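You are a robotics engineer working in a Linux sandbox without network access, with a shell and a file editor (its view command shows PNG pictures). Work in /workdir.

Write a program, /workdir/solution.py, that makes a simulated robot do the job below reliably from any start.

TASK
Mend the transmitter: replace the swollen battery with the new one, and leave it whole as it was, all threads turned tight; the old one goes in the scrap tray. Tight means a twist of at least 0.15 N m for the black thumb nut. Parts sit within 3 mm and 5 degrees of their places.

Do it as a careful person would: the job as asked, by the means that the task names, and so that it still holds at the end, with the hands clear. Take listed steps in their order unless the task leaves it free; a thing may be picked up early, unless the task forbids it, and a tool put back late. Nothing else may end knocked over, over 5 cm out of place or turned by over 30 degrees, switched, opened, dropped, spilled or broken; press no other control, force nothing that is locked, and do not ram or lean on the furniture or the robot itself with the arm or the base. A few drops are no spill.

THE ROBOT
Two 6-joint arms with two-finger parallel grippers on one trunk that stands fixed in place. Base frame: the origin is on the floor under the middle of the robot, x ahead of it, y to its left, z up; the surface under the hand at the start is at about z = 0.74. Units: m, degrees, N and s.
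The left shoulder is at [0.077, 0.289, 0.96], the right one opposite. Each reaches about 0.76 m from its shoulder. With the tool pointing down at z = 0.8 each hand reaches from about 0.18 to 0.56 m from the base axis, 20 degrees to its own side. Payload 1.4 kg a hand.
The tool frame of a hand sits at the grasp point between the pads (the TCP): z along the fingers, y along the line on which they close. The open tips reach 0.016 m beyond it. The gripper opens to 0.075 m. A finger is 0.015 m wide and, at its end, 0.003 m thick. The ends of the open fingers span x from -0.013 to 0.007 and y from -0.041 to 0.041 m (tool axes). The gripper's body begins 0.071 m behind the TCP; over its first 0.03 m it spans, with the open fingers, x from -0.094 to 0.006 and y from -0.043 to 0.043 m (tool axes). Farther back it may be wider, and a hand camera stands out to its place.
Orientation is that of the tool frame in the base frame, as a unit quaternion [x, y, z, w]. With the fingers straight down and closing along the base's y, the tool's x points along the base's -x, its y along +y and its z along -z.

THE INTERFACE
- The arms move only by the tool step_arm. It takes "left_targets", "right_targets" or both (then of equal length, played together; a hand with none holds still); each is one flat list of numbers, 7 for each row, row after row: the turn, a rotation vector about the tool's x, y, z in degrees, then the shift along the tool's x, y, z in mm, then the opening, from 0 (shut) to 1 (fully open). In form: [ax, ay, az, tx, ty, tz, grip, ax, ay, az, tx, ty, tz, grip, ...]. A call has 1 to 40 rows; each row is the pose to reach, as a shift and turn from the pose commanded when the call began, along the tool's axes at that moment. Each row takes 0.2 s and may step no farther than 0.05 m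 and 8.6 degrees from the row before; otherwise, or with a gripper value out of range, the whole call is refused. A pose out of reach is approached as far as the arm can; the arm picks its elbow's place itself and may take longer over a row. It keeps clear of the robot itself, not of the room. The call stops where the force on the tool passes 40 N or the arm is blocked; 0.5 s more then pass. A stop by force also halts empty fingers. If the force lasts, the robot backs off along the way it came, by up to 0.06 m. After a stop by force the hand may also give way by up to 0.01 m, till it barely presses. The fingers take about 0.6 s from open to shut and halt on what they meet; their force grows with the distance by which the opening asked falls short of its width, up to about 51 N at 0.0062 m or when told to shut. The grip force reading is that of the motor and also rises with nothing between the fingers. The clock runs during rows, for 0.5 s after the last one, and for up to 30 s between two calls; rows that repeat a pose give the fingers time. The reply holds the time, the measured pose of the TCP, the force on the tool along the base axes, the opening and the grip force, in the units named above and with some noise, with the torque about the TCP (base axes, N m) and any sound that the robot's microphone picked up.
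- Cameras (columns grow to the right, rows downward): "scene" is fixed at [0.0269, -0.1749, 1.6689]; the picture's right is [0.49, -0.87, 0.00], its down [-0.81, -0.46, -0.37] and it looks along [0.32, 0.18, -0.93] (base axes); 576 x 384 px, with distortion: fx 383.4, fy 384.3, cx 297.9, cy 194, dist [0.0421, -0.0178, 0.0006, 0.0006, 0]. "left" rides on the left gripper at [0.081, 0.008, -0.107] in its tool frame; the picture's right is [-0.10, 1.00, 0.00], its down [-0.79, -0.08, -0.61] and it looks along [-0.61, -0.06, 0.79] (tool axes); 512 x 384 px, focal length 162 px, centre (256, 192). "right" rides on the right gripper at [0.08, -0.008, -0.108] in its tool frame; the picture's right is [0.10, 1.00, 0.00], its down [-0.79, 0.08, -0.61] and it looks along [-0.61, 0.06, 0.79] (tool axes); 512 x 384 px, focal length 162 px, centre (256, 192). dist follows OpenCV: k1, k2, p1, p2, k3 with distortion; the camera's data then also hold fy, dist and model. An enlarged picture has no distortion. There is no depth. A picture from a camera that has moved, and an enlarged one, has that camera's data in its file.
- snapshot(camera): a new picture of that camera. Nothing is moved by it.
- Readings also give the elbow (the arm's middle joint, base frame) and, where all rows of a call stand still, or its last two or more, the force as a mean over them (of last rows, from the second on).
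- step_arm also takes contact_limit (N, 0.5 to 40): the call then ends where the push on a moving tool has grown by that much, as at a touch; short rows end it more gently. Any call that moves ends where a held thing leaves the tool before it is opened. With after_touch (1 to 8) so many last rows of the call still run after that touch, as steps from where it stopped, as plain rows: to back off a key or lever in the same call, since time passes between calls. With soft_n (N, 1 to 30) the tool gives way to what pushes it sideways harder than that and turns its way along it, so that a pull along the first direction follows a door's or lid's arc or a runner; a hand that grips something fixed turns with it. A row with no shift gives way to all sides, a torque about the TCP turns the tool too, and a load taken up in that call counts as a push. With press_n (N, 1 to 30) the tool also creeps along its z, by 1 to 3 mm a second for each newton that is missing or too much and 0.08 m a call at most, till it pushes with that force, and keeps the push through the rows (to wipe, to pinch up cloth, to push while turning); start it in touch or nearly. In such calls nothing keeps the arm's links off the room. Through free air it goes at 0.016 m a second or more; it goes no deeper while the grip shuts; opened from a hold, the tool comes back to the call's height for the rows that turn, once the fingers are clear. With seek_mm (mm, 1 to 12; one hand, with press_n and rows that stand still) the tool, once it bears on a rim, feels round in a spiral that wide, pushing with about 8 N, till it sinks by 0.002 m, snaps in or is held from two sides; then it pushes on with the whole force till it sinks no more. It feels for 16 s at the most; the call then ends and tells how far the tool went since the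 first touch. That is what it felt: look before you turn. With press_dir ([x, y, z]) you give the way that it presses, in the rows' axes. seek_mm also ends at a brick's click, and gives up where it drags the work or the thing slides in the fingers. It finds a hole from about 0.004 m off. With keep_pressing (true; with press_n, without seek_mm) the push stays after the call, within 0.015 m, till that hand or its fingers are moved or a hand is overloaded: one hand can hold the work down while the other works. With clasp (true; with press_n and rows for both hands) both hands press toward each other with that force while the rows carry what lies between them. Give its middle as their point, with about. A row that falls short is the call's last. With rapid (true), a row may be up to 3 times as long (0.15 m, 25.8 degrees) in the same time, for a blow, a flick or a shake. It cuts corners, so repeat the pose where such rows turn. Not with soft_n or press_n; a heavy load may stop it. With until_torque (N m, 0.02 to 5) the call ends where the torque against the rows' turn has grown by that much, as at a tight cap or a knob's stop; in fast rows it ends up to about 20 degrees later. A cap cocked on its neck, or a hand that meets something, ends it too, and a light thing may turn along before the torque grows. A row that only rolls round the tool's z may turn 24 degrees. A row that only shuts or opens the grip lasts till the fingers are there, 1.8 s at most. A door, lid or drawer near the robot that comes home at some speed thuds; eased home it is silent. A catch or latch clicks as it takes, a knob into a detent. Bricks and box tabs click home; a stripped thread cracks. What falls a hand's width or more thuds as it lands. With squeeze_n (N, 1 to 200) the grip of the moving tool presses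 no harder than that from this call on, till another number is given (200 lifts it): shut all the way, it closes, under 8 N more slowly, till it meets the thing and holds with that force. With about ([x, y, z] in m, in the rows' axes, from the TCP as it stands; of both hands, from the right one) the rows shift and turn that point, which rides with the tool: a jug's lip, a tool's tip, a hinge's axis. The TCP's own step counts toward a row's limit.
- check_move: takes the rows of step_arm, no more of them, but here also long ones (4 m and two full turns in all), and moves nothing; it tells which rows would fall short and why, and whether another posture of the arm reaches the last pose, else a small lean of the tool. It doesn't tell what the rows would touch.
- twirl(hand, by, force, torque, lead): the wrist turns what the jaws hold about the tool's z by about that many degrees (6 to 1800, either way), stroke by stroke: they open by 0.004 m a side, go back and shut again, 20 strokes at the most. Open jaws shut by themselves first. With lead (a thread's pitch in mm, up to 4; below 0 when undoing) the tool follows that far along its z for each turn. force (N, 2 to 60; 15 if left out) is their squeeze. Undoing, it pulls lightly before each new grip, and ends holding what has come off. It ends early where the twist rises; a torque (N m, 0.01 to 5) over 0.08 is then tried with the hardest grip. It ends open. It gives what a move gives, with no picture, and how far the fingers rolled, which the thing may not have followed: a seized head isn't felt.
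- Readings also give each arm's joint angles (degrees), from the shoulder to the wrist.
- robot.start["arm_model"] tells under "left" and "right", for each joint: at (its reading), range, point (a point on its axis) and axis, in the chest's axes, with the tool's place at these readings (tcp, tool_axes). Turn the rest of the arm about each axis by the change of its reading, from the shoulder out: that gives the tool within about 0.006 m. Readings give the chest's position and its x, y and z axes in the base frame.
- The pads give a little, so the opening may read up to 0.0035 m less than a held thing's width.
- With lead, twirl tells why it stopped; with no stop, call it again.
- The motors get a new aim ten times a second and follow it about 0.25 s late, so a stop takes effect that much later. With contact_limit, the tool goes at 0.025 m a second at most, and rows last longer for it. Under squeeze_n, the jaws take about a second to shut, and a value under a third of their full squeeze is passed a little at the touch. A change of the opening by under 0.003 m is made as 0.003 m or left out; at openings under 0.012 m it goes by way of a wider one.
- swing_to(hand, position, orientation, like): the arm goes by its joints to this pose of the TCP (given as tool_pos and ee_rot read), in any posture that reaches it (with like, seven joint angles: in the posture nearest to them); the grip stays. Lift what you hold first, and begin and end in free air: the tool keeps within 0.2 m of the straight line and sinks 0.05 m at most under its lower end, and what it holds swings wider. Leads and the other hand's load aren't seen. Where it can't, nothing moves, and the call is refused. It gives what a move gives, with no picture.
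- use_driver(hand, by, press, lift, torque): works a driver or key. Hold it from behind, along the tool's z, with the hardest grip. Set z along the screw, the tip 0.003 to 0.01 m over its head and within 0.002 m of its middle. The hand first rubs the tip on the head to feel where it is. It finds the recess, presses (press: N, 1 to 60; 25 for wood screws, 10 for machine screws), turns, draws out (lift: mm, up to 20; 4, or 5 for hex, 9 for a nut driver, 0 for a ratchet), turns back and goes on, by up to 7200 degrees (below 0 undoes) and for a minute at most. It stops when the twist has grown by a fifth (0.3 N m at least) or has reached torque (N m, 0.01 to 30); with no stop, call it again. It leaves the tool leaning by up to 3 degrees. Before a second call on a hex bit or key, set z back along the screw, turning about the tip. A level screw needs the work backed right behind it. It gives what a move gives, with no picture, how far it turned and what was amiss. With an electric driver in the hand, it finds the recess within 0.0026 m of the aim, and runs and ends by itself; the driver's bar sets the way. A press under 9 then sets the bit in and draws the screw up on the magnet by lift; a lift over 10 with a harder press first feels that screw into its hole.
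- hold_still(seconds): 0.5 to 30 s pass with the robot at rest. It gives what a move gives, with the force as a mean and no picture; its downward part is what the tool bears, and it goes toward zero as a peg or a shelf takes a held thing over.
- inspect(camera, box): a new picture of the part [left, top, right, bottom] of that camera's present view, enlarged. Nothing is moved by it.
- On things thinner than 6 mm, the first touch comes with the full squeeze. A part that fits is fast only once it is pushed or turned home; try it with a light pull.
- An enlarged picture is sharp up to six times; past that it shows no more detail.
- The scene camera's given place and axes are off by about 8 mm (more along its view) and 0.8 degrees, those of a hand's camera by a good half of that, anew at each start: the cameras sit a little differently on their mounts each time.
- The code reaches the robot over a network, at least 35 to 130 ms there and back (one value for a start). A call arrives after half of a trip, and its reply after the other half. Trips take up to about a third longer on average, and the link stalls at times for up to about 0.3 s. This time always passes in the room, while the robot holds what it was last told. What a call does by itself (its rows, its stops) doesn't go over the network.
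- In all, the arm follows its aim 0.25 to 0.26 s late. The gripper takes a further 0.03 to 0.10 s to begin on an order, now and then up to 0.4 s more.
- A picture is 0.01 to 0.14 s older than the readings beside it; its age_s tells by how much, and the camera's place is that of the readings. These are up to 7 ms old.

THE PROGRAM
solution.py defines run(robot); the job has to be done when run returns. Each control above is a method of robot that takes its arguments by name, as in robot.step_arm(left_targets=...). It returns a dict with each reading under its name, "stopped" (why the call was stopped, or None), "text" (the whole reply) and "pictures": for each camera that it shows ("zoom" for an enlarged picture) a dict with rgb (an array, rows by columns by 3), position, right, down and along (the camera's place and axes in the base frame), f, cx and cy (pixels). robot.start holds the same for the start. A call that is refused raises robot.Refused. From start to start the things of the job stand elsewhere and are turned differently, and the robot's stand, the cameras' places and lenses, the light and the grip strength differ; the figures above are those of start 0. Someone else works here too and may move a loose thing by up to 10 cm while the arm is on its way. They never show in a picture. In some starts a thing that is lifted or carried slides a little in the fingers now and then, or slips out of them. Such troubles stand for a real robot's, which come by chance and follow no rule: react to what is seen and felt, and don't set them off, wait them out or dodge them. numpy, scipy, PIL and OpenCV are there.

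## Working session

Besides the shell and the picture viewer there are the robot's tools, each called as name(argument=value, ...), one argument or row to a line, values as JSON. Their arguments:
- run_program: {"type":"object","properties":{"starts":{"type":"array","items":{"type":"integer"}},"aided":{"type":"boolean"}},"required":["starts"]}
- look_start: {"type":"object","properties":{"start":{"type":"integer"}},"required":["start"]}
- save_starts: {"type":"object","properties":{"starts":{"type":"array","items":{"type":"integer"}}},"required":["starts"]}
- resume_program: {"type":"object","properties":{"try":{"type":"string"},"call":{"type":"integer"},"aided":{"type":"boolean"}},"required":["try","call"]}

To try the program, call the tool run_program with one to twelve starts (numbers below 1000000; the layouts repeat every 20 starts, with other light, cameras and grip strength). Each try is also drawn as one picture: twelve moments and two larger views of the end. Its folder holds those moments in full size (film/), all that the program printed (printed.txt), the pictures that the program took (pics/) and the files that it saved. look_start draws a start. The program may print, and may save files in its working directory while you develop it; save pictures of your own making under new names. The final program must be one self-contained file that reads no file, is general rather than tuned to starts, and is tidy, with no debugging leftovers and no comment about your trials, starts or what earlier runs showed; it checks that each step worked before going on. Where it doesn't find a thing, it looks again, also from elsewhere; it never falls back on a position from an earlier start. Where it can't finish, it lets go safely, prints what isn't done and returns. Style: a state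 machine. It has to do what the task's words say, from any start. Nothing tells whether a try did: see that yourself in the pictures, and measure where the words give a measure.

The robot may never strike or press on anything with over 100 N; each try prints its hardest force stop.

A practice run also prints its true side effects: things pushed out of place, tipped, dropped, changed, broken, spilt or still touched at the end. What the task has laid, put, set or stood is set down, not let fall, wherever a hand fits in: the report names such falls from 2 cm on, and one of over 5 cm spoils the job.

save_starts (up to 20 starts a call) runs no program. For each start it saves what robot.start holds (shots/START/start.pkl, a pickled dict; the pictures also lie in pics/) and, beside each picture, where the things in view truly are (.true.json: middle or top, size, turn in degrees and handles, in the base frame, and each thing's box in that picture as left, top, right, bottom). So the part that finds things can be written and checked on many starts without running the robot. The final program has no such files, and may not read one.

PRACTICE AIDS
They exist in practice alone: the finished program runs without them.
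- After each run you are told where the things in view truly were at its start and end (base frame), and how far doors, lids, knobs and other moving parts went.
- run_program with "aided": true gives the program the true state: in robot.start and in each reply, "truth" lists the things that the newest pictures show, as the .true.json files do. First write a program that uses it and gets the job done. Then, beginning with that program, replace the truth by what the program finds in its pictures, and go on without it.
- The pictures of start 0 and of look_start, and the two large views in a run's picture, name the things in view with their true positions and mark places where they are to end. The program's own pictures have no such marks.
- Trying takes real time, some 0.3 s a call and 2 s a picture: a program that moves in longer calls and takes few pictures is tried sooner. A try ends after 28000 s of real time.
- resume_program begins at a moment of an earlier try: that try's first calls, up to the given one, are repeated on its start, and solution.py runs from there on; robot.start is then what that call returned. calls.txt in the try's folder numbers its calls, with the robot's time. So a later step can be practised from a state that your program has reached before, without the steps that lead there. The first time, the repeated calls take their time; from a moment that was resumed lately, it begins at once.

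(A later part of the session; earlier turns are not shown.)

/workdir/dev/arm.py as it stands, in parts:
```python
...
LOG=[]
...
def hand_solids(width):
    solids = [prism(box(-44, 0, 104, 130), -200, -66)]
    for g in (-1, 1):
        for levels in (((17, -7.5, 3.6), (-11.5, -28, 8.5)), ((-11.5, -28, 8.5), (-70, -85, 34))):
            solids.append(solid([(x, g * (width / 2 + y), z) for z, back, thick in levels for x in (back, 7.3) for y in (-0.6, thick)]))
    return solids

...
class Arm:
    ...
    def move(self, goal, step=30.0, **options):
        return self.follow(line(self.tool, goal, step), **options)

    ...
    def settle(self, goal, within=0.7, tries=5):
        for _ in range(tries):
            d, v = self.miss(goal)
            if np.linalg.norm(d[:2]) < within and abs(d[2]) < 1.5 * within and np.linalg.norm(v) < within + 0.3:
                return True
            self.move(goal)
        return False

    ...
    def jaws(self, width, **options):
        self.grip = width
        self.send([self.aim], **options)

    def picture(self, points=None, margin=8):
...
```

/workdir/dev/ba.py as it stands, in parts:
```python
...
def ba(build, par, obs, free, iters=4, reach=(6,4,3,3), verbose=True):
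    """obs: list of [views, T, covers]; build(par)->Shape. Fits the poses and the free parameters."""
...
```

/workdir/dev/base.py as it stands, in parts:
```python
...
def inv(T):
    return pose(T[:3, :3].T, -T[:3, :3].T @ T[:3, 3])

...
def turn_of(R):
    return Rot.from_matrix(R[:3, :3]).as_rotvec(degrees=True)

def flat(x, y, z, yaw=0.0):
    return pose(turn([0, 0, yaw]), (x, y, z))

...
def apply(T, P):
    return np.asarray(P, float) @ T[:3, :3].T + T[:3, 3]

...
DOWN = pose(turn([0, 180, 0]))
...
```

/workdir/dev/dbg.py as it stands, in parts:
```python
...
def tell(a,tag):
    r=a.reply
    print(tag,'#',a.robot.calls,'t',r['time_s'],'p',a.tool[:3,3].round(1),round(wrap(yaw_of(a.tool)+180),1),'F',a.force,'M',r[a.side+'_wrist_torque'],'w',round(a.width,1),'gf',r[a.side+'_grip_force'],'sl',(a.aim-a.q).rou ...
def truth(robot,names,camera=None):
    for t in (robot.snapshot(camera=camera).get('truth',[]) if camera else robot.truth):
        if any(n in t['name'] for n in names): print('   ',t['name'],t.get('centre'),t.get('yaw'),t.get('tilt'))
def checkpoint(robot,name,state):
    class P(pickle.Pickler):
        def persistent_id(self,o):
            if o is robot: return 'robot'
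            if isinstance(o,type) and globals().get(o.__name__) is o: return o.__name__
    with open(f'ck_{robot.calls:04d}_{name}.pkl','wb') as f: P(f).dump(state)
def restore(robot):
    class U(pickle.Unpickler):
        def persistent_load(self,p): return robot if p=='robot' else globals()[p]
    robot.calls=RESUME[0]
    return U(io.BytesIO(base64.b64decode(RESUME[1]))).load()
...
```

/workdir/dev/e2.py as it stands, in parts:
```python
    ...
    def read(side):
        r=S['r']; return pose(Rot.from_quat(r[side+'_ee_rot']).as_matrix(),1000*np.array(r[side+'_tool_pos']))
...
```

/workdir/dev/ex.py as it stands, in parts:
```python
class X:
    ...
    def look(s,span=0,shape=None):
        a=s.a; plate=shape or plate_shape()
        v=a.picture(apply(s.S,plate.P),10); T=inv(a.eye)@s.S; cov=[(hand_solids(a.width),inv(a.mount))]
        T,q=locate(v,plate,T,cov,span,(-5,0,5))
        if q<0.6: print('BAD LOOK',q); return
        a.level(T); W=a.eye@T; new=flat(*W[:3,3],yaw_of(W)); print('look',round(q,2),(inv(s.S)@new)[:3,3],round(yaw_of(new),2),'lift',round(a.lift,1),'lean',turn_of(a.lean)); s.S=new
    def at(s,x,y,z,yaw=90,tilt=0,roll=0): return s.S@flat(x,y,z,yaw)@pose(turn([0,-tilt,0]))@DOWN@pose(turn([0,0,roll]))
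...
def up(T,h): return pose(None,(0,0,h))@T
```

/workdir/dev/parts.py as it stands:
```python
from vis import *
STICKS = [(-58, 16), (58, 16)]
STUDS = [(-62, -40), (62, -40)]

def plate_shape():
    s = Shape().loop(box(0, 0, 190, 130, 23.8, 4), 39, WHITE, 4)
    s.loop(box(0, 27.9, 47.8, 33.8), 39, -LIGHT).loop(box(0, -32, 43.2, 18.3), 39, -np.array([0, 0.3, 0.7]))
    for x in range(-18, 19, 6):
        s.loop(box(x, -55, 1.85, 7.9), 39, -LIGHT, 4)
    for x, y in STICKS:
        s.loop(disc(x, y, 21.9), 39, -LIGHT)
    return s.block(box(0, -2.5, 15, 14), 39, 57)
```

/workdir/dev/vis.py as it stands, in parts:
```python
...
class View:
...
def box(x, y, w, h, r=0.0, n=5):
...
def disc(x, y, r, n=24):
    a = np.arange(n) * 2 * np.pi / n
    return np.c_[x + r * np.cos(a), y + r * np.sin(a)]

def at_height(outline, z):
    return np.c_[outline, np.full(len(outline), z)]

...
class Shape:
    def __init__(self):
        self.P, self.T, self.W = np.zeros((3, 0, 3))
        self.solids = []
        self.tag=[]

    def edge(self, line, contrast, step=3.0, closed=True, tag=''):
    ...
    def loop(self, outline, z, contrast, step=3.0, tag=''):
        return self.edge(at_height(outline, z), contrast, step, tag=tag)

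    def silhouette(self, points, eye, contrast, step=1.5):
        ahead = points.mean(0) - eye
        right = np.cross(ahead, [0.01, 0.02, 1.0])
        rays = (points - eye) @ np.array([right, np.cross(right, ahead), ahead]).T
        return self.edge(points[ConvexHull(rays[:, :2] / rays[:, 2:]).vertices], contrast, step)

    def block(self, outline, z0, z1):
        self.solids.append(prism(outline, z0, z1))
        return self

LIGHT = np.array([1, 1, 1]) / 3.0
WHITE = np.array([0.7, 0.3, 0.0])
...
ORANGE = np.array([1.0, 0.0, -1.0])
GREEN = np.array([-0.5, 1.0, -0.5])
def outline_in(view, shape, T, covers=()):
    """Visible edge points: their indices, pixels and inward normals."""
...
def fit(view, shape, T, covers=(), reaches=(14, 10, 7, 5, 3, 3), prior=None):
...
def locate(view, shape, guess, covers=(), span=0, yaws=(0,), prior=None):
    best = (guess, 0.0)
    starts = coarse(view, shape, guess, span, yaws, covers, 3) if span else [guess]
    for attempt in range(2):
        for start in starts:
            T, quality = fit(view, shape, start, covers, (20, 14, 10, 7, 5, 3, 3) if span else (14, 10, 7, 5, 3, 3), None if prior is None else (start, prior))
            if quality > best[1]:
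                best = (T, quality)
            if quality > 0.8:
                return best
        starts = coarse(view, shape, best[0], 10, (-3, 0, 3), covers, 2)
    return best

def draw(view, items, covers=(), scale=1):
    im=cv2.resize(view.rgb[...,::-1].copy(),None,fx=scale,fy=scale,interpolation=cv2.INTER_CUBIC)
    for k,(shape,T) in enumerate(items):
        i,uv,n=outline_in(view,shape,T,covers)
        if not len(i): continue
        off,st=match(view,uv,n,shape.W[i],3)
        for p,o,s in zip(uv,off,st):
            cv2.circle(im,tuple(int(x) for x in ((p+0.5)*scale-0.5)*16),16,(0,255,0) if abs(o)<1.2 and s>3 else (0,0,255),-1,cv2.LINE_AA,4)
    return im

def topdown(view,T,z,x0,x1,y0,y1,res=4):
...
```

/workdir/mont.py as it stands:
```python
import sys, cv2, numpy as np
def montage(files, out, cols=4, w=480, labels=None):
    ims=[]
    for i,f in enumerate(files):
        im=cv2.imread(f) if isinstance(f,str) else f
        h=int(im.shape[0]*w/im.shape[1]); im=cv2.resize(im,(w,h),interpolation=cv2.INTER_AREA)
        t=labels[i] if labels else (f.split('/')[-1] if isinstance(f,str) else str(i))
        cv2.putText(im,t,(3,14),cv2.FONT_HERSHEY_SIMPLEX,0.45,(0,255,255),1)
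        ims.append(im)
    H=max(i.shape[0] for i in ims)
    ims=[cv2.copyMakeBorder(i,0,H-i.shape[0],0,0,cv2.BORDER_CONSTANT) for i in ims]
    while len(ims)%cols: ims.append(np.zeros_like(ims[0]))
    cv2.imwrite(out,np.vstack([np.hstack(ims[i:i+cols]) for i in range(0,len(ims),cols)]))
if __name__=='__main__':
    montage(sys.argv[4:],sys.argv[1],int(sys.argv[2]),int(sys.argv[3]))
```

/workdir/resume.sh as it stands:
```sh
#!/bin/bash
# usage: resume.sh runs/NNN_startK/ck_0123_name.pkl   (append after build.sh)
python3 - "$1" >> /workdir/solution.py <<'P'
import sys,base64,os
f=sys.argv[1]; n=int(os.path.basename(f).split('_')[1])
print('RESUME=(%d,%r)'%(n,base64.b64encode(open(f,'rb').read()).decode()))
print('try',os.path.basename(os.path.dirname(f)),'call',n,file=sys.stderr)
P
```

View /workdir/m.png

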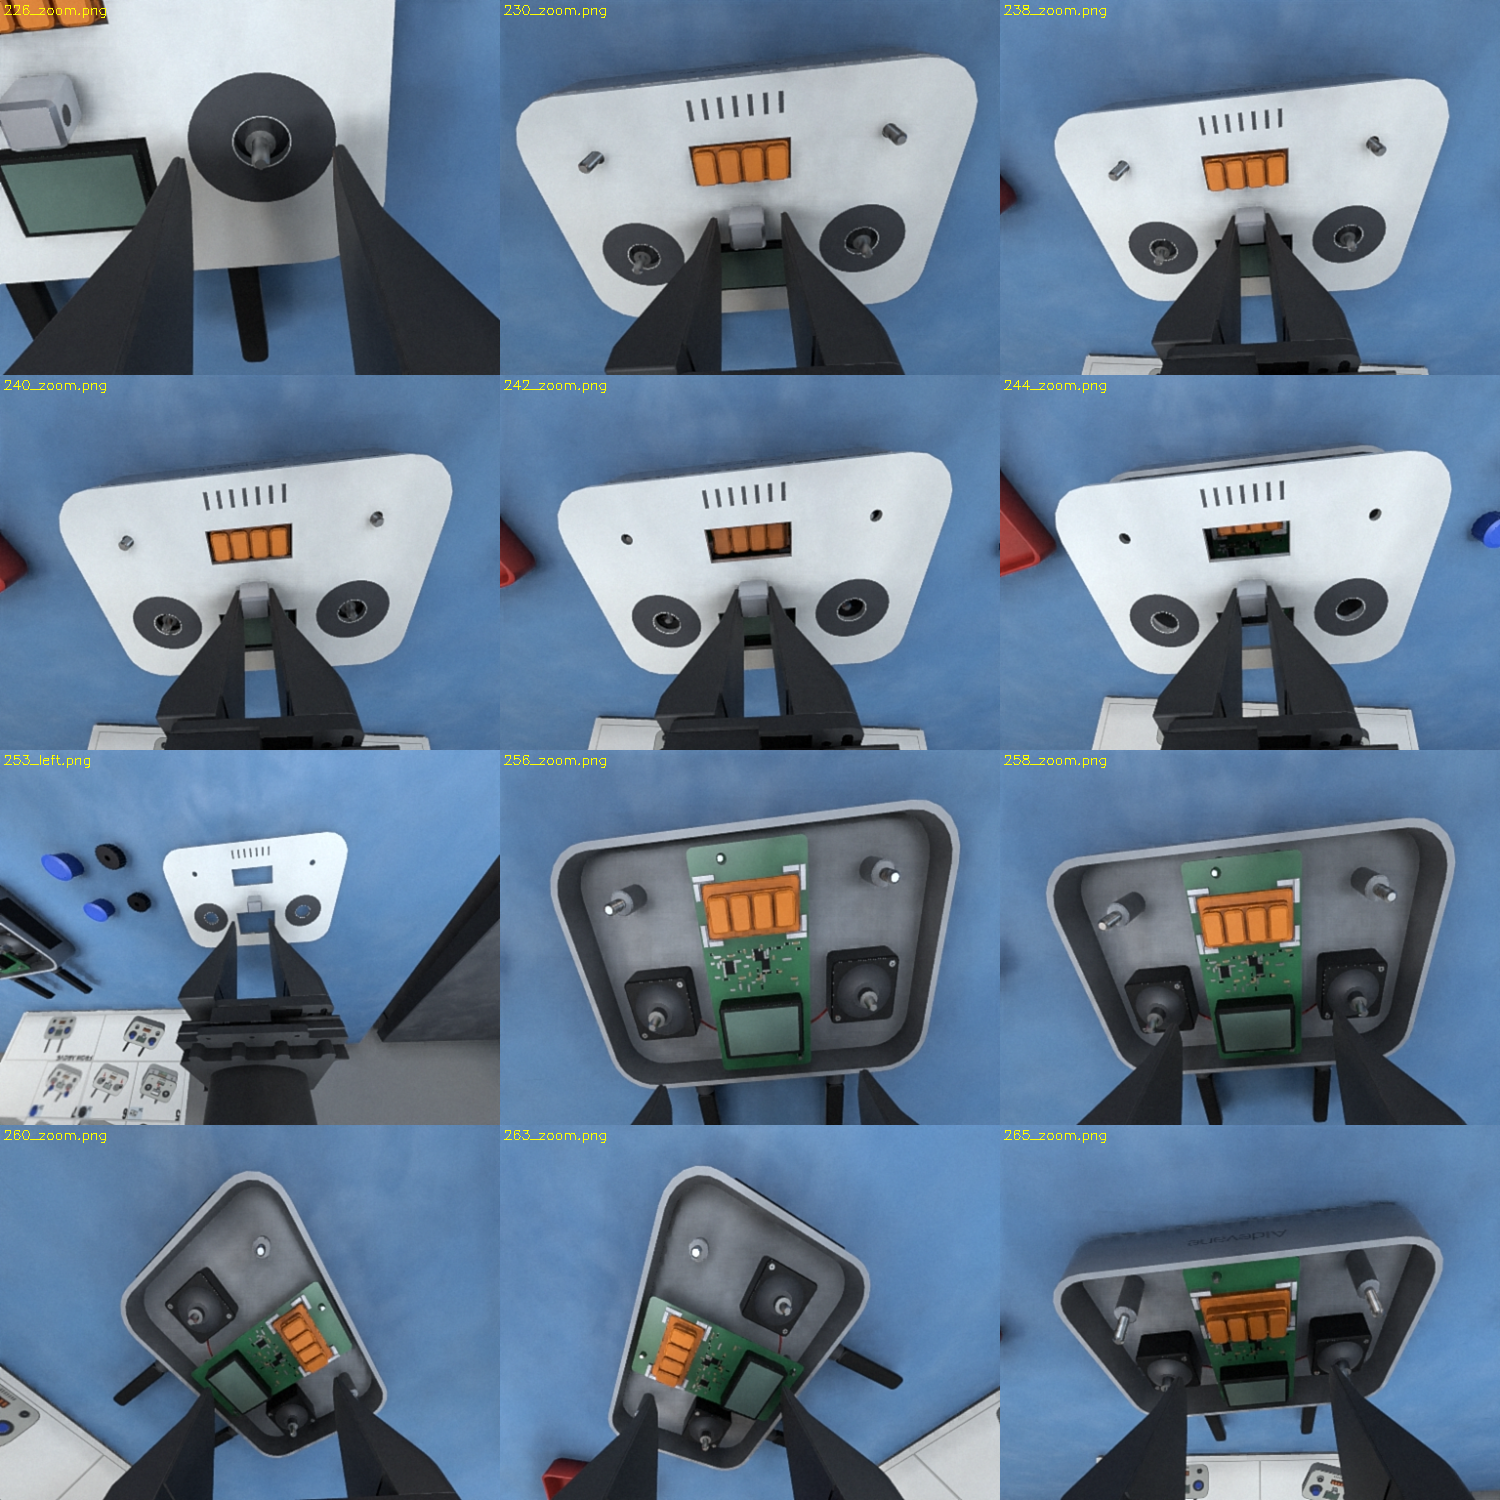

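```bash
cd /workdir
cd dev && cat > t8.py <<'E'
import pickle
from arm import *
L=[e for e in pickle.load(open('../runs/012_start8/log.pkl','rb'))['log'] if 'S' in e]
e=L[0]; v=View(e['pic']); print(v.size)
T=inv(e['tool']@e['mount'])@e['S']
a=topdown(v,T,27,-40,40,-70,70,7); b=topdown(v,T,42,-40,40,-70,70,7)
e=L[3]; v=View(e['pic']);T=inv(e['tool']@e['mount'])@e['S']
c=topdown(v,T,27,-25,30,-70,70,7)
cv2.imwrite('../m.png',np.hstack([a,b,c]))
E
python3 t8.py
```

```text
[512 384]
```

View /workdir/m.png

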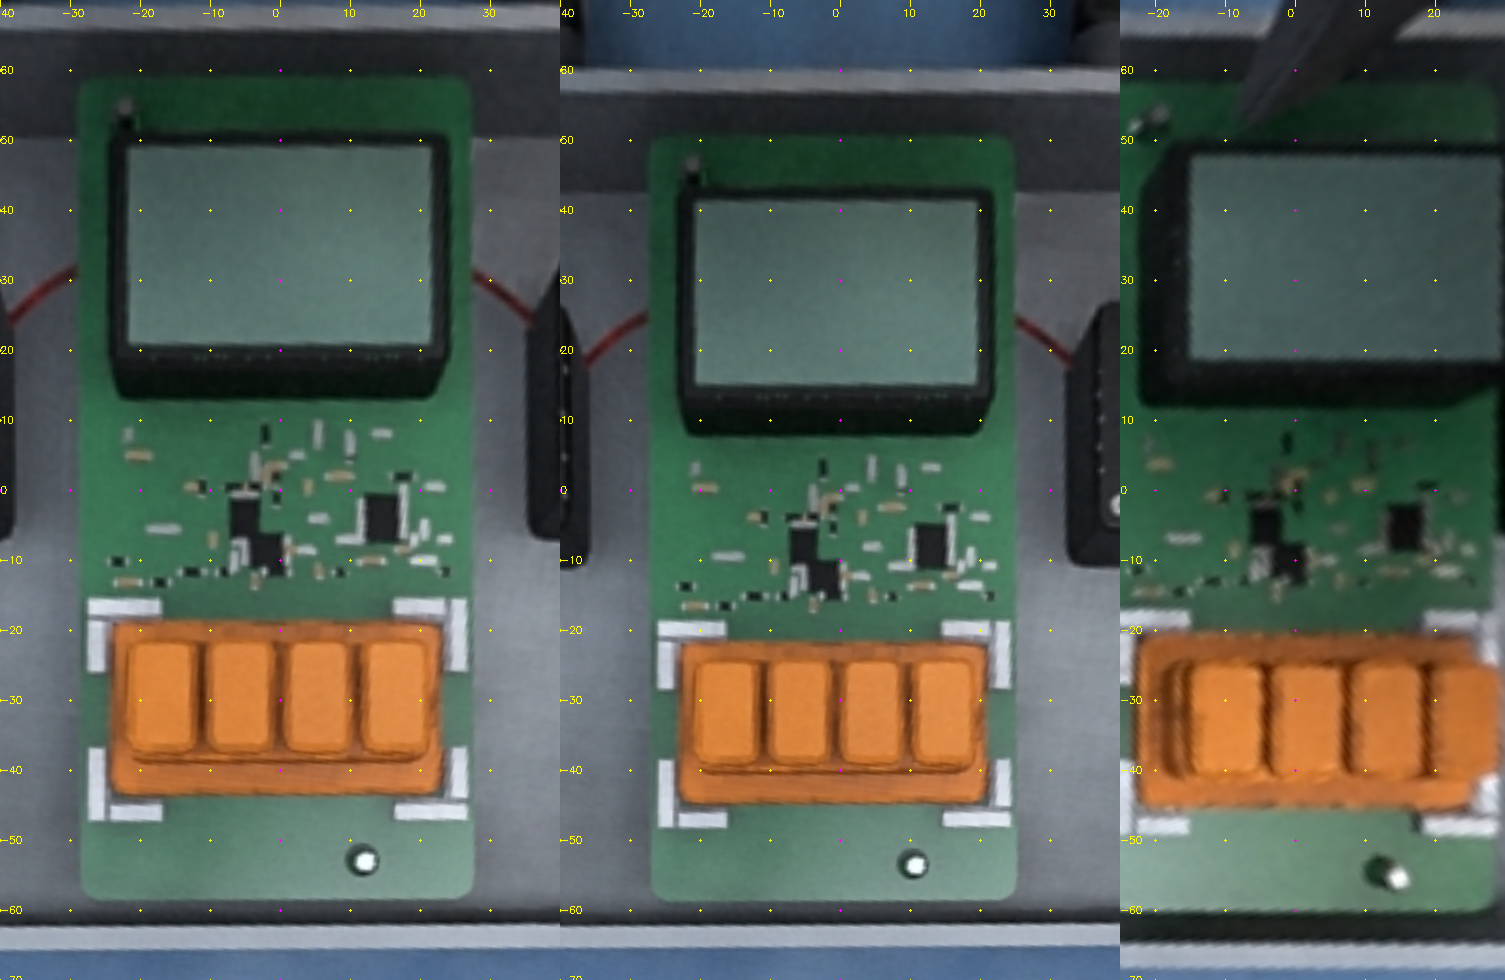

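```bash
cd /workdir/dev && cat ba.py && cat > t9.py <<'E'
import pickle
from arm import *
L=[e for e in pickle.load(open('../runs/012_start8/log.pkl','rb'))['log'] if 'S' in e]
e=L[0]; v=View(e['pic'])
T=inv(e['tool']@e['mount'])@e['S']
a=topdown(v,T,34,-100,100,-70,70,5)
e=L[3]; v=View(e['pic']);T=inv(e['tool']@e['mount'])@e['S']
c=topdown(v,T,25,-100,0,-70,70,5)
cv2.imwrite('../m.png',np.hstack([a,c]))
E
python3 t9.py
```

```text
from vis import *
import vis
np.set_printoptions(precision=2,suppress=True,linewidth=160)
def ba(build, par, obs, free, iters=4, reach=(6,4,3,3), verbose=True):
    """obs: list of [views, T, covers]; build(par)->Shape. Fits the poses and the free parameters."""
    par=dict(par); vis.COUNTS.clear()
    for it in range(iters):
        rc=reach[min(it,len(reach)-1)]
        sh=build(par); D=[]
        for k in free:
            p=dict(par); p[k]+=0.01; D.append((build(p).P-sh.P)/0.01)
        D=np.array(D)
        n=len(free); M=[]
        for o in obs:
            m=[]
            for v in o[0]:
                i,uv,nr=outline_in(v,sh,o[1],o[2])
                if not len(i): continue
                off,st=match(v,uv,nr,sh.W[i],rc); m.append((v,i,uv+off[:,None]*nr,nr,(st/5).clip(0,1)**2))
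            M.append(m)
        Pm=sh.P.copy()
        for inner in range(4):
            H=np.zeros((n+6*len(obs),)*2); b=np.zeros(len(H)); E=[]
            for a,(o,m) in enumerate(zip(obs,M)):
                T=o[1]
                for v,i,found,nr,tr in m:
                    P=apply(T,Pm[i]); e=((found-v.project(P))*nr).sum(1)
                    g=np.c_[nr*v.f,-(nr*v.f*P[:,:2]).sum(1)/P[:,2]]/P[:,2:]@T[:3,:3]
                    J=np.c_[np.einsum('knc,nc->nk',D[:,i],g),g,np.cross(Pm[i],g)*np.pi/180]
                    w=tr/(1+(e/(0.3*rc))**2)**2
                    idx=np.r_[:n,n+6*a:n+6*a+6]
                    H[np.ix_(idx,idx)]+=J.T@(J*w[:,None]); b[idx]+=J.T@(w*e); E+=list(e[tr>0.5])
            d=np.linalg.solve(H+1e-2*np.eye(len(H)),b)
            for k,x in zip(free,d): par[k]+=x
            Pm+=np.einsum('k,knc->nc',d[:n],D)
            for a,o in enumerate(obs): x=d[n+6*a:n+6*a+6]; o[1]=o[1]@pose(turn(x[3:]),x[:3])
    sd=np.sqrt(np.diag(np.linalg.inv(H+1e-2*np.eye(len(H))))[:n])*0.5
    if verbose: print('med',np.median(np.abs(E)).round(2),' '.join(f'{k}={par[k]:.2f}({s:.2f})' for k,s in zip(free,sd)))
    return par
```

View /workdir/m.png

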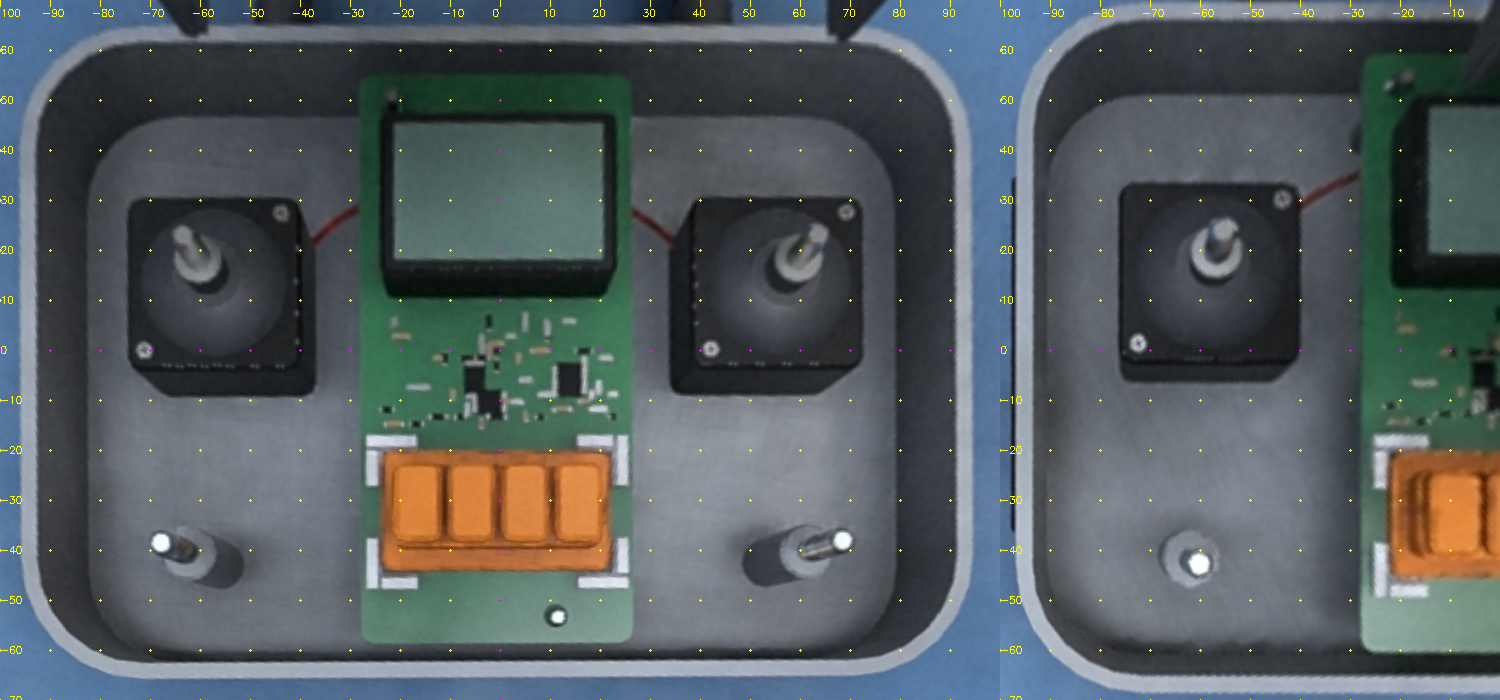

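```bash
cd /workdir/dev && cat > t10.py <<'E'
import pickle
from arm import *
from ba import *
L=[e for r in ('012_start8','012_start28') for e in pickle.load(open(f'../runs/{r}/log.pkl','rb'))['log'] if 'S' in e]
par=dict(iw=184,ih=124,ir=21,orad=24,bw=56,bh=117,bz=27,bx=0,by=0,sw=41,sh=27,sy=28,sz=42,sx=0,fw=46,fh=24,fy=-32,fz=30,gw=36,gz=26,gx=58,gy=16,fl=3,tz=52,tr=2,kw=46,kh=32,px=12,py=-53,pz=33)
def build(p):
    s=Shape().loop(box(0,0,190,130,p['orad'],4),34,WHITE,4,tag='o').loop(box(0,0,p['iw'],p['ih'],p['ir'],4),34,-LIGHT,4,tag='i')
    s.loop(box(p['bx'],p['by'],p['bw'],p['bh'],3,2),p['bz'],GREEN,3,tag='b').loop(box(p['sx'],p['sy'],p['sw'],p['sh']),p['sz'],LIGHT,2,tag='s').loop(box(0,p['fy'],p['fw'],p['fh'],2,2),p['fz'],ORANGE,2,tag='f')
    s.loop(box(0,p['sy'],p['kw'],p['kh']),p['bz'],-LIGHT,2,tag='k')
    for g in(-1,1):
        s.loop(box(g*p['gx'],p['gy'],p['gw'],p['gw'],3,2),p['gz'],-LIGHT,3,tag='g').loop(box(g*p['gx'],p['gy'],p['gw'],p['gw'],3,2),p['fl'],-LIGHT,3,tag='g2')
        s.block(box(g*58,16,35,35),4,25.5)
        s.loop(disc(g*62,-40,p['tr'],8),p['tz'],LIGHT,1,tag='t')
    s.loop(disc(p['px'],p['py'],1.4,8),p['pz'],LIGHT,1,tag='p')
    s.block(box(0,28,45,31),27.3,41.5).block(box(0,0,55,116),25,26.5).block(box(0,-32,40,16),30,44)
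    for x,y,w,h in((0,63.5,150,2.5),(0,-63.5,150,2.5),(93.5,0,2.5,90),(-93.5,0,2.5,90)): s.block(box(x,y,w,h),0,33.5)
    return s
obs=[]
for e in L:
    v=View(e['pic']); T=inv(e['tool']@e['mount'])@e['S']; cov=[(hand_solids(e['w']),inv(e['mount']))]
    T2,q=fit(v,build(par),T,cov); print(q,(inv(T)@T2)[:3,3],turn_of(inv(T)@T2)); obs.append([[v],T2,cov])
par=ba(build,par,obs,list(par),5)
ims=[draw(o[0][0],[(build(par),o[1])],o[2],1.45) for o in obs]
cv2.imwrite('../m.png',np.vstack([np.hstack([ims[0],ims[3]]),np.hstack([ims[4],ims[6]])]))
E
python3 t10.py
```

```text
0.8451881165087389 [-0.83 -0.29  0.44] [-0.21  0.29  0.21]
0.8296022956035948 [ 0.56 -0.53 -0.02] [-0.02  0.1   0.04]
0.9048179823869298 [-2.04  2.65  0.45] [-0.55  0.11  0.29]
0.9312879135877635 [-0.54 -1.58  1.25] [-0.2  -0.04 -0.13]
0.7432064945155623 [1.41 1.43 0.8 ] [ 0.24 -1.06 -0.05]
0.8143762518754377 [ 0.96 -0.98  0.25] [-0.24 -0.15  0.1 ]
0.8166468357513939 [ 1.95 -1.03 -0.01] [-0.2  -0.16 -0.03]
0.8881090662492661 [-0.54  2.33  0.61] [-0.59 -0.45  0.13]
0.9120786815490702 [-0.28 -2.75  0.8 ] [-0.49  0.01 -0.02]
0.7381363870833387 [ 2.37 -0.18 -0.33] [ 0.09 -1.5  -0.33]
med 0.15 iw=183.52(0.04) ih=123.62(0.03) ir=20.27(0.06) orad=23.42(0.06) bw=56.13(0.03) bh=117.05(0.06) bz=27.73(0.06) bx=-0.14(0.02) by=0.32(0.03) sw=40.25(0.04) sh=26.27(0.04) sy=28.37(0.04) sz=42.01(0.06) sx=-0.07(0.02) fw=46.27(0.05) fh=24.25(0.03) fy=-31.36(0.02) fz=31.24(0.07) gw=36.03(0.03) gz=26.79(0.07) gx=57.92(0.02) gy=15.97(0.03) fl=6.59(0.08) tz=52.52(0.05) tr=1.66(0.02) kw=45.06(0.10) kh=30.87(5.00) px=12.07(0.05) py=-52.93(0.05) pz=32.49(0.14)
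```

View /workdir/m.png

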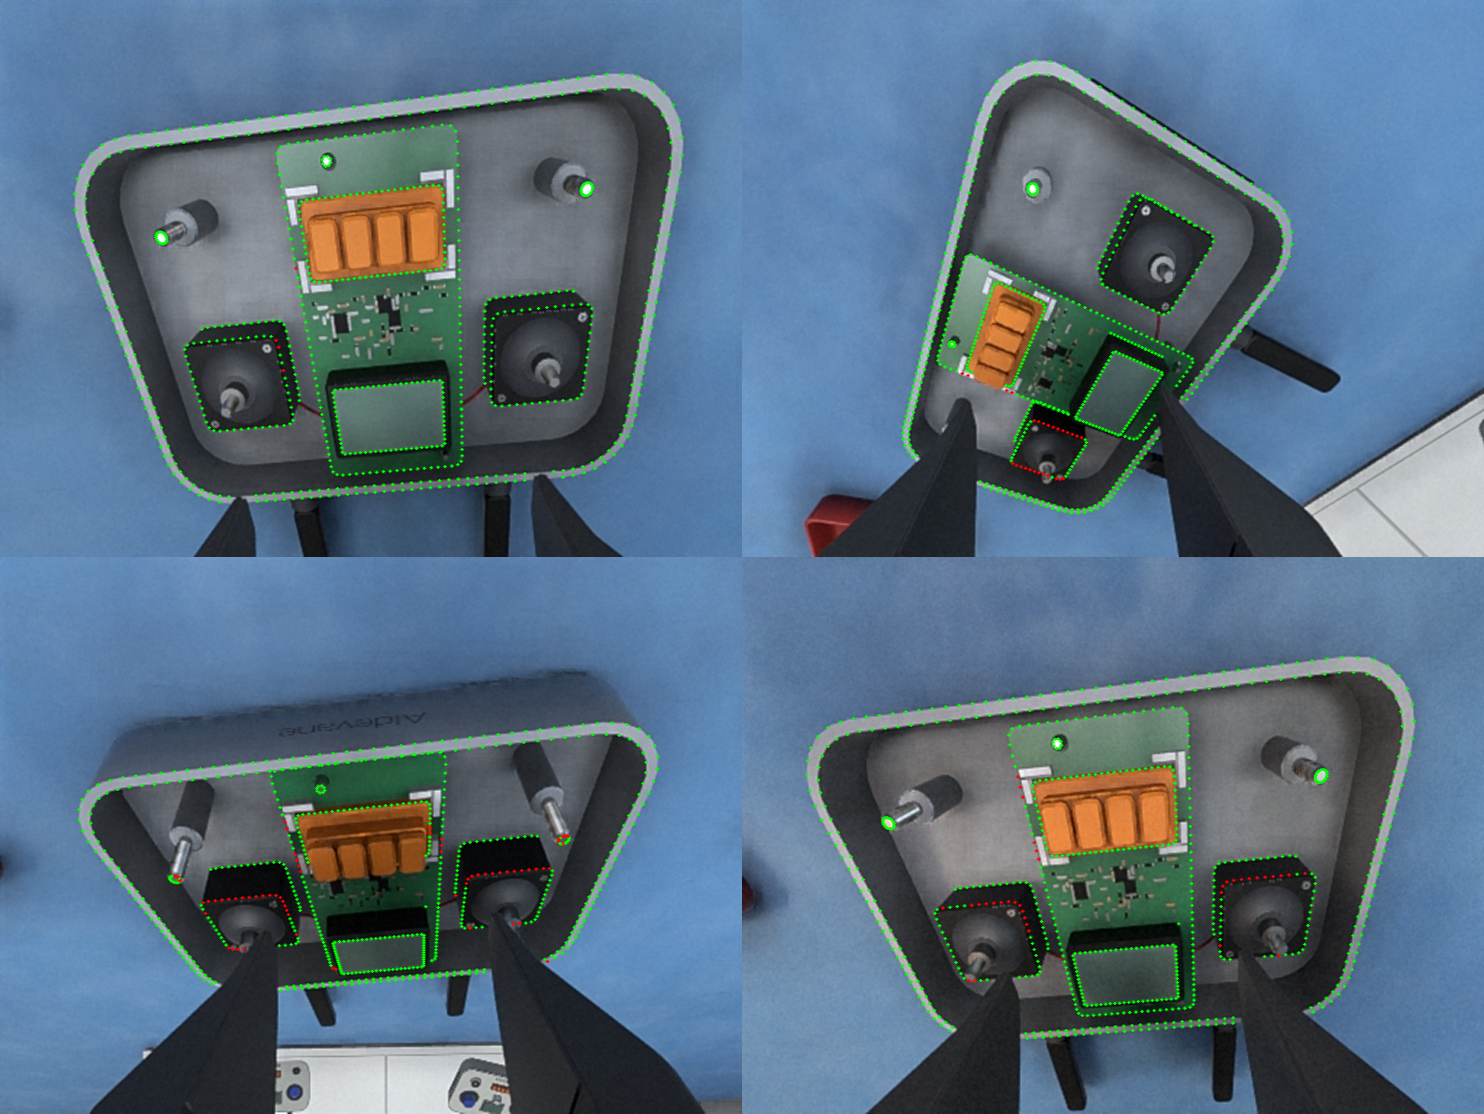

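```bash
cd /workdir
cd dev && python3 - <<'E'
s=open('vis.py').read()
a=s.index("    def silhouette("); b=s.index("    def block(")
s=s[:a]+'''    def body(self, outline, z0, z1, contrast, step=1.5):
        self.bodies.append((np.vstack([at_height(outline, z0), at_height(outline, z1)]), contrast, step))
        return self

    def seen_from(self, eye):
        """The shape with the silhouettes of its bodies added as edges."""
        seen = Shape()
        seen.P, seen.T, seen.W, seen.solids = self.P, self.T, self.W, self.solids
        for points, contrast, step in self.bodies:
            ahead = points.mean(0) - eye
            right = np.cross(ahead, [0.01, 0.02, 1.0])
            rays = (points - eye) @ np.array([right, np.cross(right, ahead), ahead]).T
            seen.edge(points[ConvexHull(rays[:, :2] / rays[:, 2:]).vertices], contrast, step)
        return seen

    @property
    def points(self):
        return np.vstack([self.P] + [body[0] for body in self.bodies])

'''+s[b:]
s=s.replace("        self.solids = []\n","        self.solids, self.bodies = [], []\n")
s=s.replace("    best = (guess, 0.0)\n","    best, shape = (guess, 0.0), shape.seen_from(inv(guess)[:3, 3])\n")
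s=s.replace("        i,uv,n=outline_in(view,shape,T,covers)\n        if not len(i)","        shape=shape.seen_from(inv(T)[:3,3]); i,uv,n=outline_in(view,shape,T,covers)\n        if not len(i)")
open('vis.py','w').write(s)
E
cat >> parts.py <<'E'

def housing_shape():
    s = Shape().loop(box(0, 0, 190, 130, 23.4, 4), 34, WHITE, 4).loop(box(0, 0, 183.5, 123.6, 20.3, 4), 34, -LIGHT, 4)
    for x, y in STICKS:
        s.body(box(x, y, 36, 36, 3, 2), 6.6, 26.8, -LIGHT, 3)
    for x, y, w, h in ((0, 63.5, 150, 2.5), (0, -63.5, 150, 2.5), (93.5, 0, 2.5, 90), (-93.5, 0, 2.5, 90)):
        s.block(box(x, y, w, h), 0, 33.5)
    return s

def board_shape():
    s = Shape().loop(box(0, 0, 56.1, 117, 3, 2), 27.7, GREEN).loop(box(0, 28, 40.25, 26.3), 42, LIGHT, 2)
    return s.block(box(0, 28, 45, 31), 28, 41.5).block(box(0, -32, 40, 16), 30, 44)
E
sed -i 's/apply(s.S,plate.P)/apply(s.S,plate.points)/' ex.py
cat > e9.py <<'E'
def run2(robot):
    s=restore(robot); a=s.a; H=housing_shape()
    a.grip=58; a.move(s.at(0,28,90)); s.look(10,H); a.move(s.at(0,28,62)); s.look(0,H); a.settle(s.at(0,28,62)); a.move(s.at(0,28,46)); a.settle(s.at(0,28,46)); s.look(0,H); tell(a,'at screen')
    a.jaws(0,squeeze_n=30); tell(a,'screen')
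    for z in (50,58,75,110):
        a.move(s.at(0,28,z)); tell(a,'lift'); a.picture(apply(s.S,at_height(box(0,0,200,140),34))); LOG[-1]['S']=s.S; truth(robot,['housing','board','pad','battery'])
    T=flat(505,390,740+20,0)@DOWN
    a.move(up(T,110)); a.move(up(T,30)); a.move(up(T,8)); tell(a,'down'); a.move(up(T,0)); tell(a,'down'); a.move(up(T,-5)); tell(a,'down'); a.jaws(58); a.move(up(T,50)); a.picture(); truth(robot,['board','pad']); a.move(up(T,120))
    checkpoint(robot,'board_off',s)
    a.grip=75
    for x,y,z,yaw,tilt in ((0,20,130,90,0),(0,10,70,90,0),(0,0,80,170,0),(0,0,80,0,0),(0,-20,80,90,20),(0,60,90,90,-15)):
        a.move(s.at(x,y,z,yaw,tilt)); s.look(8,H); LOG[-1]['S']=s.S;  a.picture(apply(s.S,at_height(box(0,0,60,110),15))); LOG[-1]['S']=s.S
    truth(robot,['plate','housing','board','pad','battery'])
    print(robot.truth)
    checkpoint(robot,'seen',s)
E
cd .. && ./build.sh base.py vis.py arm.py parts.py dbg.py ex.py e9.py && ./resume.sh runs/012_start8/ck_0228_seen.pkl && python3 -c "import solution" && tail -3 runs/012_start8/calls.txt
```

```text
226 304.8 s inspect
227 307.5 s step_arm
228 307.6 s inspect
try 012_start8 call 228
```

resume_program(
  try="012_start8",
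  call=228,
  aided=true,
)

```text
start 8: the program ran to its end; ended at 352 s after 52 calls; force stops 0; side effects: none; picture: runs/013_start8/film.png
truly, at the start (base frame, m): transmitter housing middle [0.453, 0.177, 0.766], turned -84.0 degrees; screen board middle [0.416, 0.173, 0.774], turned -84.0 degrees; orange key pad middle [0.384, 0.17, 0.776], turned -84.0 degrees; white face plate middle [0.416, 0.173, 0.785], turned -84.0 degrees; new battery middle [0.454, -0.202, 0.749], turned 85.0 degrees; black thumb nut middle [0.37, 0.23, 0.786], turned -84.0 degrees; black thumb nut middle [0.383, 0.107, 0.786], turned -84.0 degrees; blue stick knob middle [0.426, 0.232, 0.79], turned -84.0 degrees; blue stick knob middle [0.438, 0.117, 0.79], turned -84.0 degrees; scrap top [0.37, -0.061, 0.744], turned -73.0 degrees; scrap tray middle [0.37, -0.061, 0.754], turned -73.0 degrees; leaflet middle [0.721, 0.185, 0.873], turned -94.0 degrees
truly, at the end (base frame, m): transmitter housing middle [0.436, 0.183, 0.766], turned -85.0 degrees; screen board middle [0.477, 0.393, 0.748], turned -93.0 degrees; orange key pad middle [0.445, 0.395, 0.75], turned -93.0 degrees; white face plate middle [0.403, 0.561, 0.752], turned -92.0 degrees; new battery middle [0.454, -0.202, 0.749], turned 85.0 degrees; black thumb nut middle [0.332, 0.425, 0.747], turned 35.0 degrees; black thumb nut middle [0.382, 0.425, 0.747], turned 67.0 degrees; blue stick knob middle [0.334, 0.37, 0.749], turned -93.0 degrees; blue stick knob middle [0.385, 0.371, 0.749], turned -94.0 degrees; swollen battery middle [0.399, 0.179, 0.754], turned -85.0 degrees; scrap top [0.37, -0.061, 0.744], turned -73.0 degrees; scrap tray middle [0.37, -0.061, 0.754], turned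 -73.0 degrees; leaflet middle [0.721, 0.185, 0.873], turned -94.0 degrees
 35.0, 'tilt': 0, 'foot_top_z': [0.74, 0.754]}, {'name': 'black thumb nut', 'centre': [0.382, 0.425, 0.747], 'size': [0.023, 0.023, 0.014], 'yaw': 67.0, 'tilt': 0, 'foot_top_z': [0.74, 0.754]}, {'name': 'blue stick knob', 'centre': [0.334, 0.37, 0.749], 'size': [0.025, 0.025, 0.018], 'yaw': -93.0, 'tilt': 0, 'foot_top_z': [0.74, 0.758]}, {'name': 'blue stick knob', 'centre': [0.385, 0.371, 0.749], 'size': [0.025, 0.025, 0.018], 'yaw': -94.0, 'tilt': 0, 'foot_top_z': [0.74, 0.758]}, {'name': 'swollen battery', 'centre': [0.399, 0.179, 0.754], 'size': [0.036, 0.07, 0.018], 'yaw': -85.0, 'tilt': 0, 'foot_top_z': [0.745, 0.763]}, {'name': 'scrap', 'top': [0.37, -0.061, 0.744], 'size': [0.124, 0.104], 'yaw': -73.0}, {'name': 'scrap tray', 'centre': [0.37, -0.061, 0.754], 'size': [0.13, 0.11, 0.028], 'yaw': -73.0, 'tilt': 0, 'foot_top_z': [0.74, 0.768]}, {'name': 'leaflet', 'centre': [0.721, 0.185, 0.873], 'size': [0.42, 0.193, 0.265], 'yaw': -94.0, 'tilt': 0, 'foot_top_z': [0.74, 1.005]}]
```

```bash
cd /workdir; d=$(ls -d runs/013*); cut -c1-200 $d/printed.txt | head -70; python3 mont.py m.png 3 500 $(ls $d/pics/*.png | tail -12 | sed -n '2~2p') $(ls $d/pics/*.png | tail -16 | sed -n '1p;3p;4p')
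```

```text
look 1.0 [ 0.21 -0.28  0.  ] -81.75 lift 0.1 lean [-0.07 -0.4  -0.  ]
look 0.99 [1.11 0.06 0.  ] -81.93 lift 0.6 lean [-0.25 -0.34  0.  ]
look 0.99 [ 0.36 -0.33  0.  ] -81.99 lift 0.4 lean [-0.23 -0.33  0.  ]
at screen # 244 t 318.7 p [426.2 180.6 787.6] 8.1 F [ 0.2 -0.7  0.7] M [0.01, 0.01, 0.02] w 57.8 gf 0.0 sl [-0.2  0.6  0.5 -0.6 -0.4 -0.4]
screen # 245 t 320.4 p [426.3 180.8 786.5] 8.1 F [1.2 0.  0.8] M [0.01, 0.03, 0.0] w 45.3 gf 26.3 sl [-0.1  0.6  0.4 -0.3 -0.2 -0.3]
lift # 246 t 321.1 p [424.7 180.3 787.5] 7.9 F [ 0.   0.3 -1.5] M [-0.01, -0.04, 0.03] w 45.3 gf 27.0 sl [ 0.2 -0.8 -0.6  0.7  0.2 -0.1]
    transmitter housing [0.436, 0.183, 0.766] -85.0 0
    screen board [0.398, 0.18, 0.774] -85.0 0
    orange key pad [0.367, 0.177, 0.777] -85.0 0
    new battery [0.454, -0.202, 0.749] 85.0 0
lift # 248 t 322.0 p [424.7 180.5 795.2] 8.1 F [ 2.5 -0.4 -2. ] M [0.01, -0.01, -0.02] w 45.3 gf 26.9 sl [ 0.2 -0.9 -0.7  0.7 -0.2  0.3]
    transmitter housing [0.436, 0.183, 0.766] -85.0 0
    screen board [0.398, 0.179, 0.782] -84.0 0
    orange key pad [0.366, 0.176, 0.784] -85.0 0
    new battery [0.454, -0.202, 0.749] 85.0 0
lift # 250 t 322.9 p [424.9 180.3 813. ] 8.0 F [ 0.   0.  -1.9] M [-0.05, -0.09, -0.01] w 45.3 gf 26.4 sl [ 0.2 -1.1 -0.3  0.3  0.2 -0.4]
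    transmitter housing [0.436, 0.183, 0.766] -85.0 0
    screen board [0.398, 0.18, 0.799] -85.0 0
    orange key pad [0.366, 0.177, 0.802] -85.0 0
    new battery [0.454, -0.202, 0.749] 85.0 0
lift # 252 t 323.9 p [423.1 180.3 846.8] 7.9 F [-1.8  0.4 -2.6] M [-0.01, -0.05, 0.03] w 45.3 gf 26.4 sl [ 0.  -0.8 -1.1  0.7 -0.2 -0.1]
    transmitter housing [0.436, 0.183, 0.766] -85.0 0
    screen board [0.396, 0.18, 0.833] -85.0 0
    orange key pad [0.365, 0.177, 0.836] -85.0 0
    new battery [0.454, -0.202, 0.749] 85.0 0
down # 256 t 328.2 p [504.2 391.3 769.5] -0.1 F [ 0.8 -0.3 -0.1] M [0.0, 0.05, -0.03] w 45.3 gf 27.0 sl [ 0.3  1.   0.1 -0.4 -0.5  0.6]
down # 257 t 329.0 p [504.4 391.6 761.8] 0.1 F [2.4 1.4 0.9] M [0.05, 0.0, -0.03] w 45.3 gf 26.2 sl [ 0.4  0.8  0.5 -0.8 -0.4  0.4]
down # 258 t 329.8 p [504.5 390.7 761.1] 0.1 F [0.2 0.7 3.3] M [0.07, -0.13, -0.03] w 45.3 gf 26.6 sl [ 0.3  1.1  0.7 -1.4 -0.4  0.3]
    screen board [0.477, 0.393, 0.748] -93.0 0
    orange key pad [0.445, 0.395, 0.75] -93.0 0
look 1.0 [-0.89 -0.06  0.  ] -81.89 lift -0.2 lean [-0.25 -0.36  0.  ]
look 0.99 [0.08 0.05 0.  ] -82.0 lift 0.1 lean [-0.12 -0.29  0.  ]
look 0.95 [-1.64  3.28  0.  ] -81.95 lift 0.6 lean [-0.07 -0.45 -0.  ]
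look 0.96 [-1.18 -4.1   0.  ] -82.15 lift -0.5 lean [ 0.11 -0.25 -0.  ]
look 0.98 [ 1.73  2.19 -0.  ] -82.0 lift 0.4 lean [ 0.63  0.38 -0.  ]
look 1.0 [ 1.44 -2.23  0.  ] -81.88 lift -0.7 lean [-0.61 -0.99  0.  ]
    transmitter housing [0.436, 0.183, 0.766] -85.0 0
    screen board [0.477, 0.393, 0.748] -93.0 0
    orange key pad [0.445, 0.395, 0.75] -93.0 0
    white face plate [0.403, 0.561, 0.752] -92.0 0
    new battery [0.454, -0.202, 0.749] 85.0 0
    swollen battery [0.399, 0.179, 0.754] -85.0 0
[{'name': 'transmitter housing', 'centre': [0.436, 0.183, 0.766], 'size': [0.194, 0.205, 0.052], 'yaw': -85.0, 'tilt': 0, 'foot_top_z': [0.74, 0.792]}, {'name': 'screen board', 'centre': [0.477, 0.393
                                                                                                                                                                                                        
```

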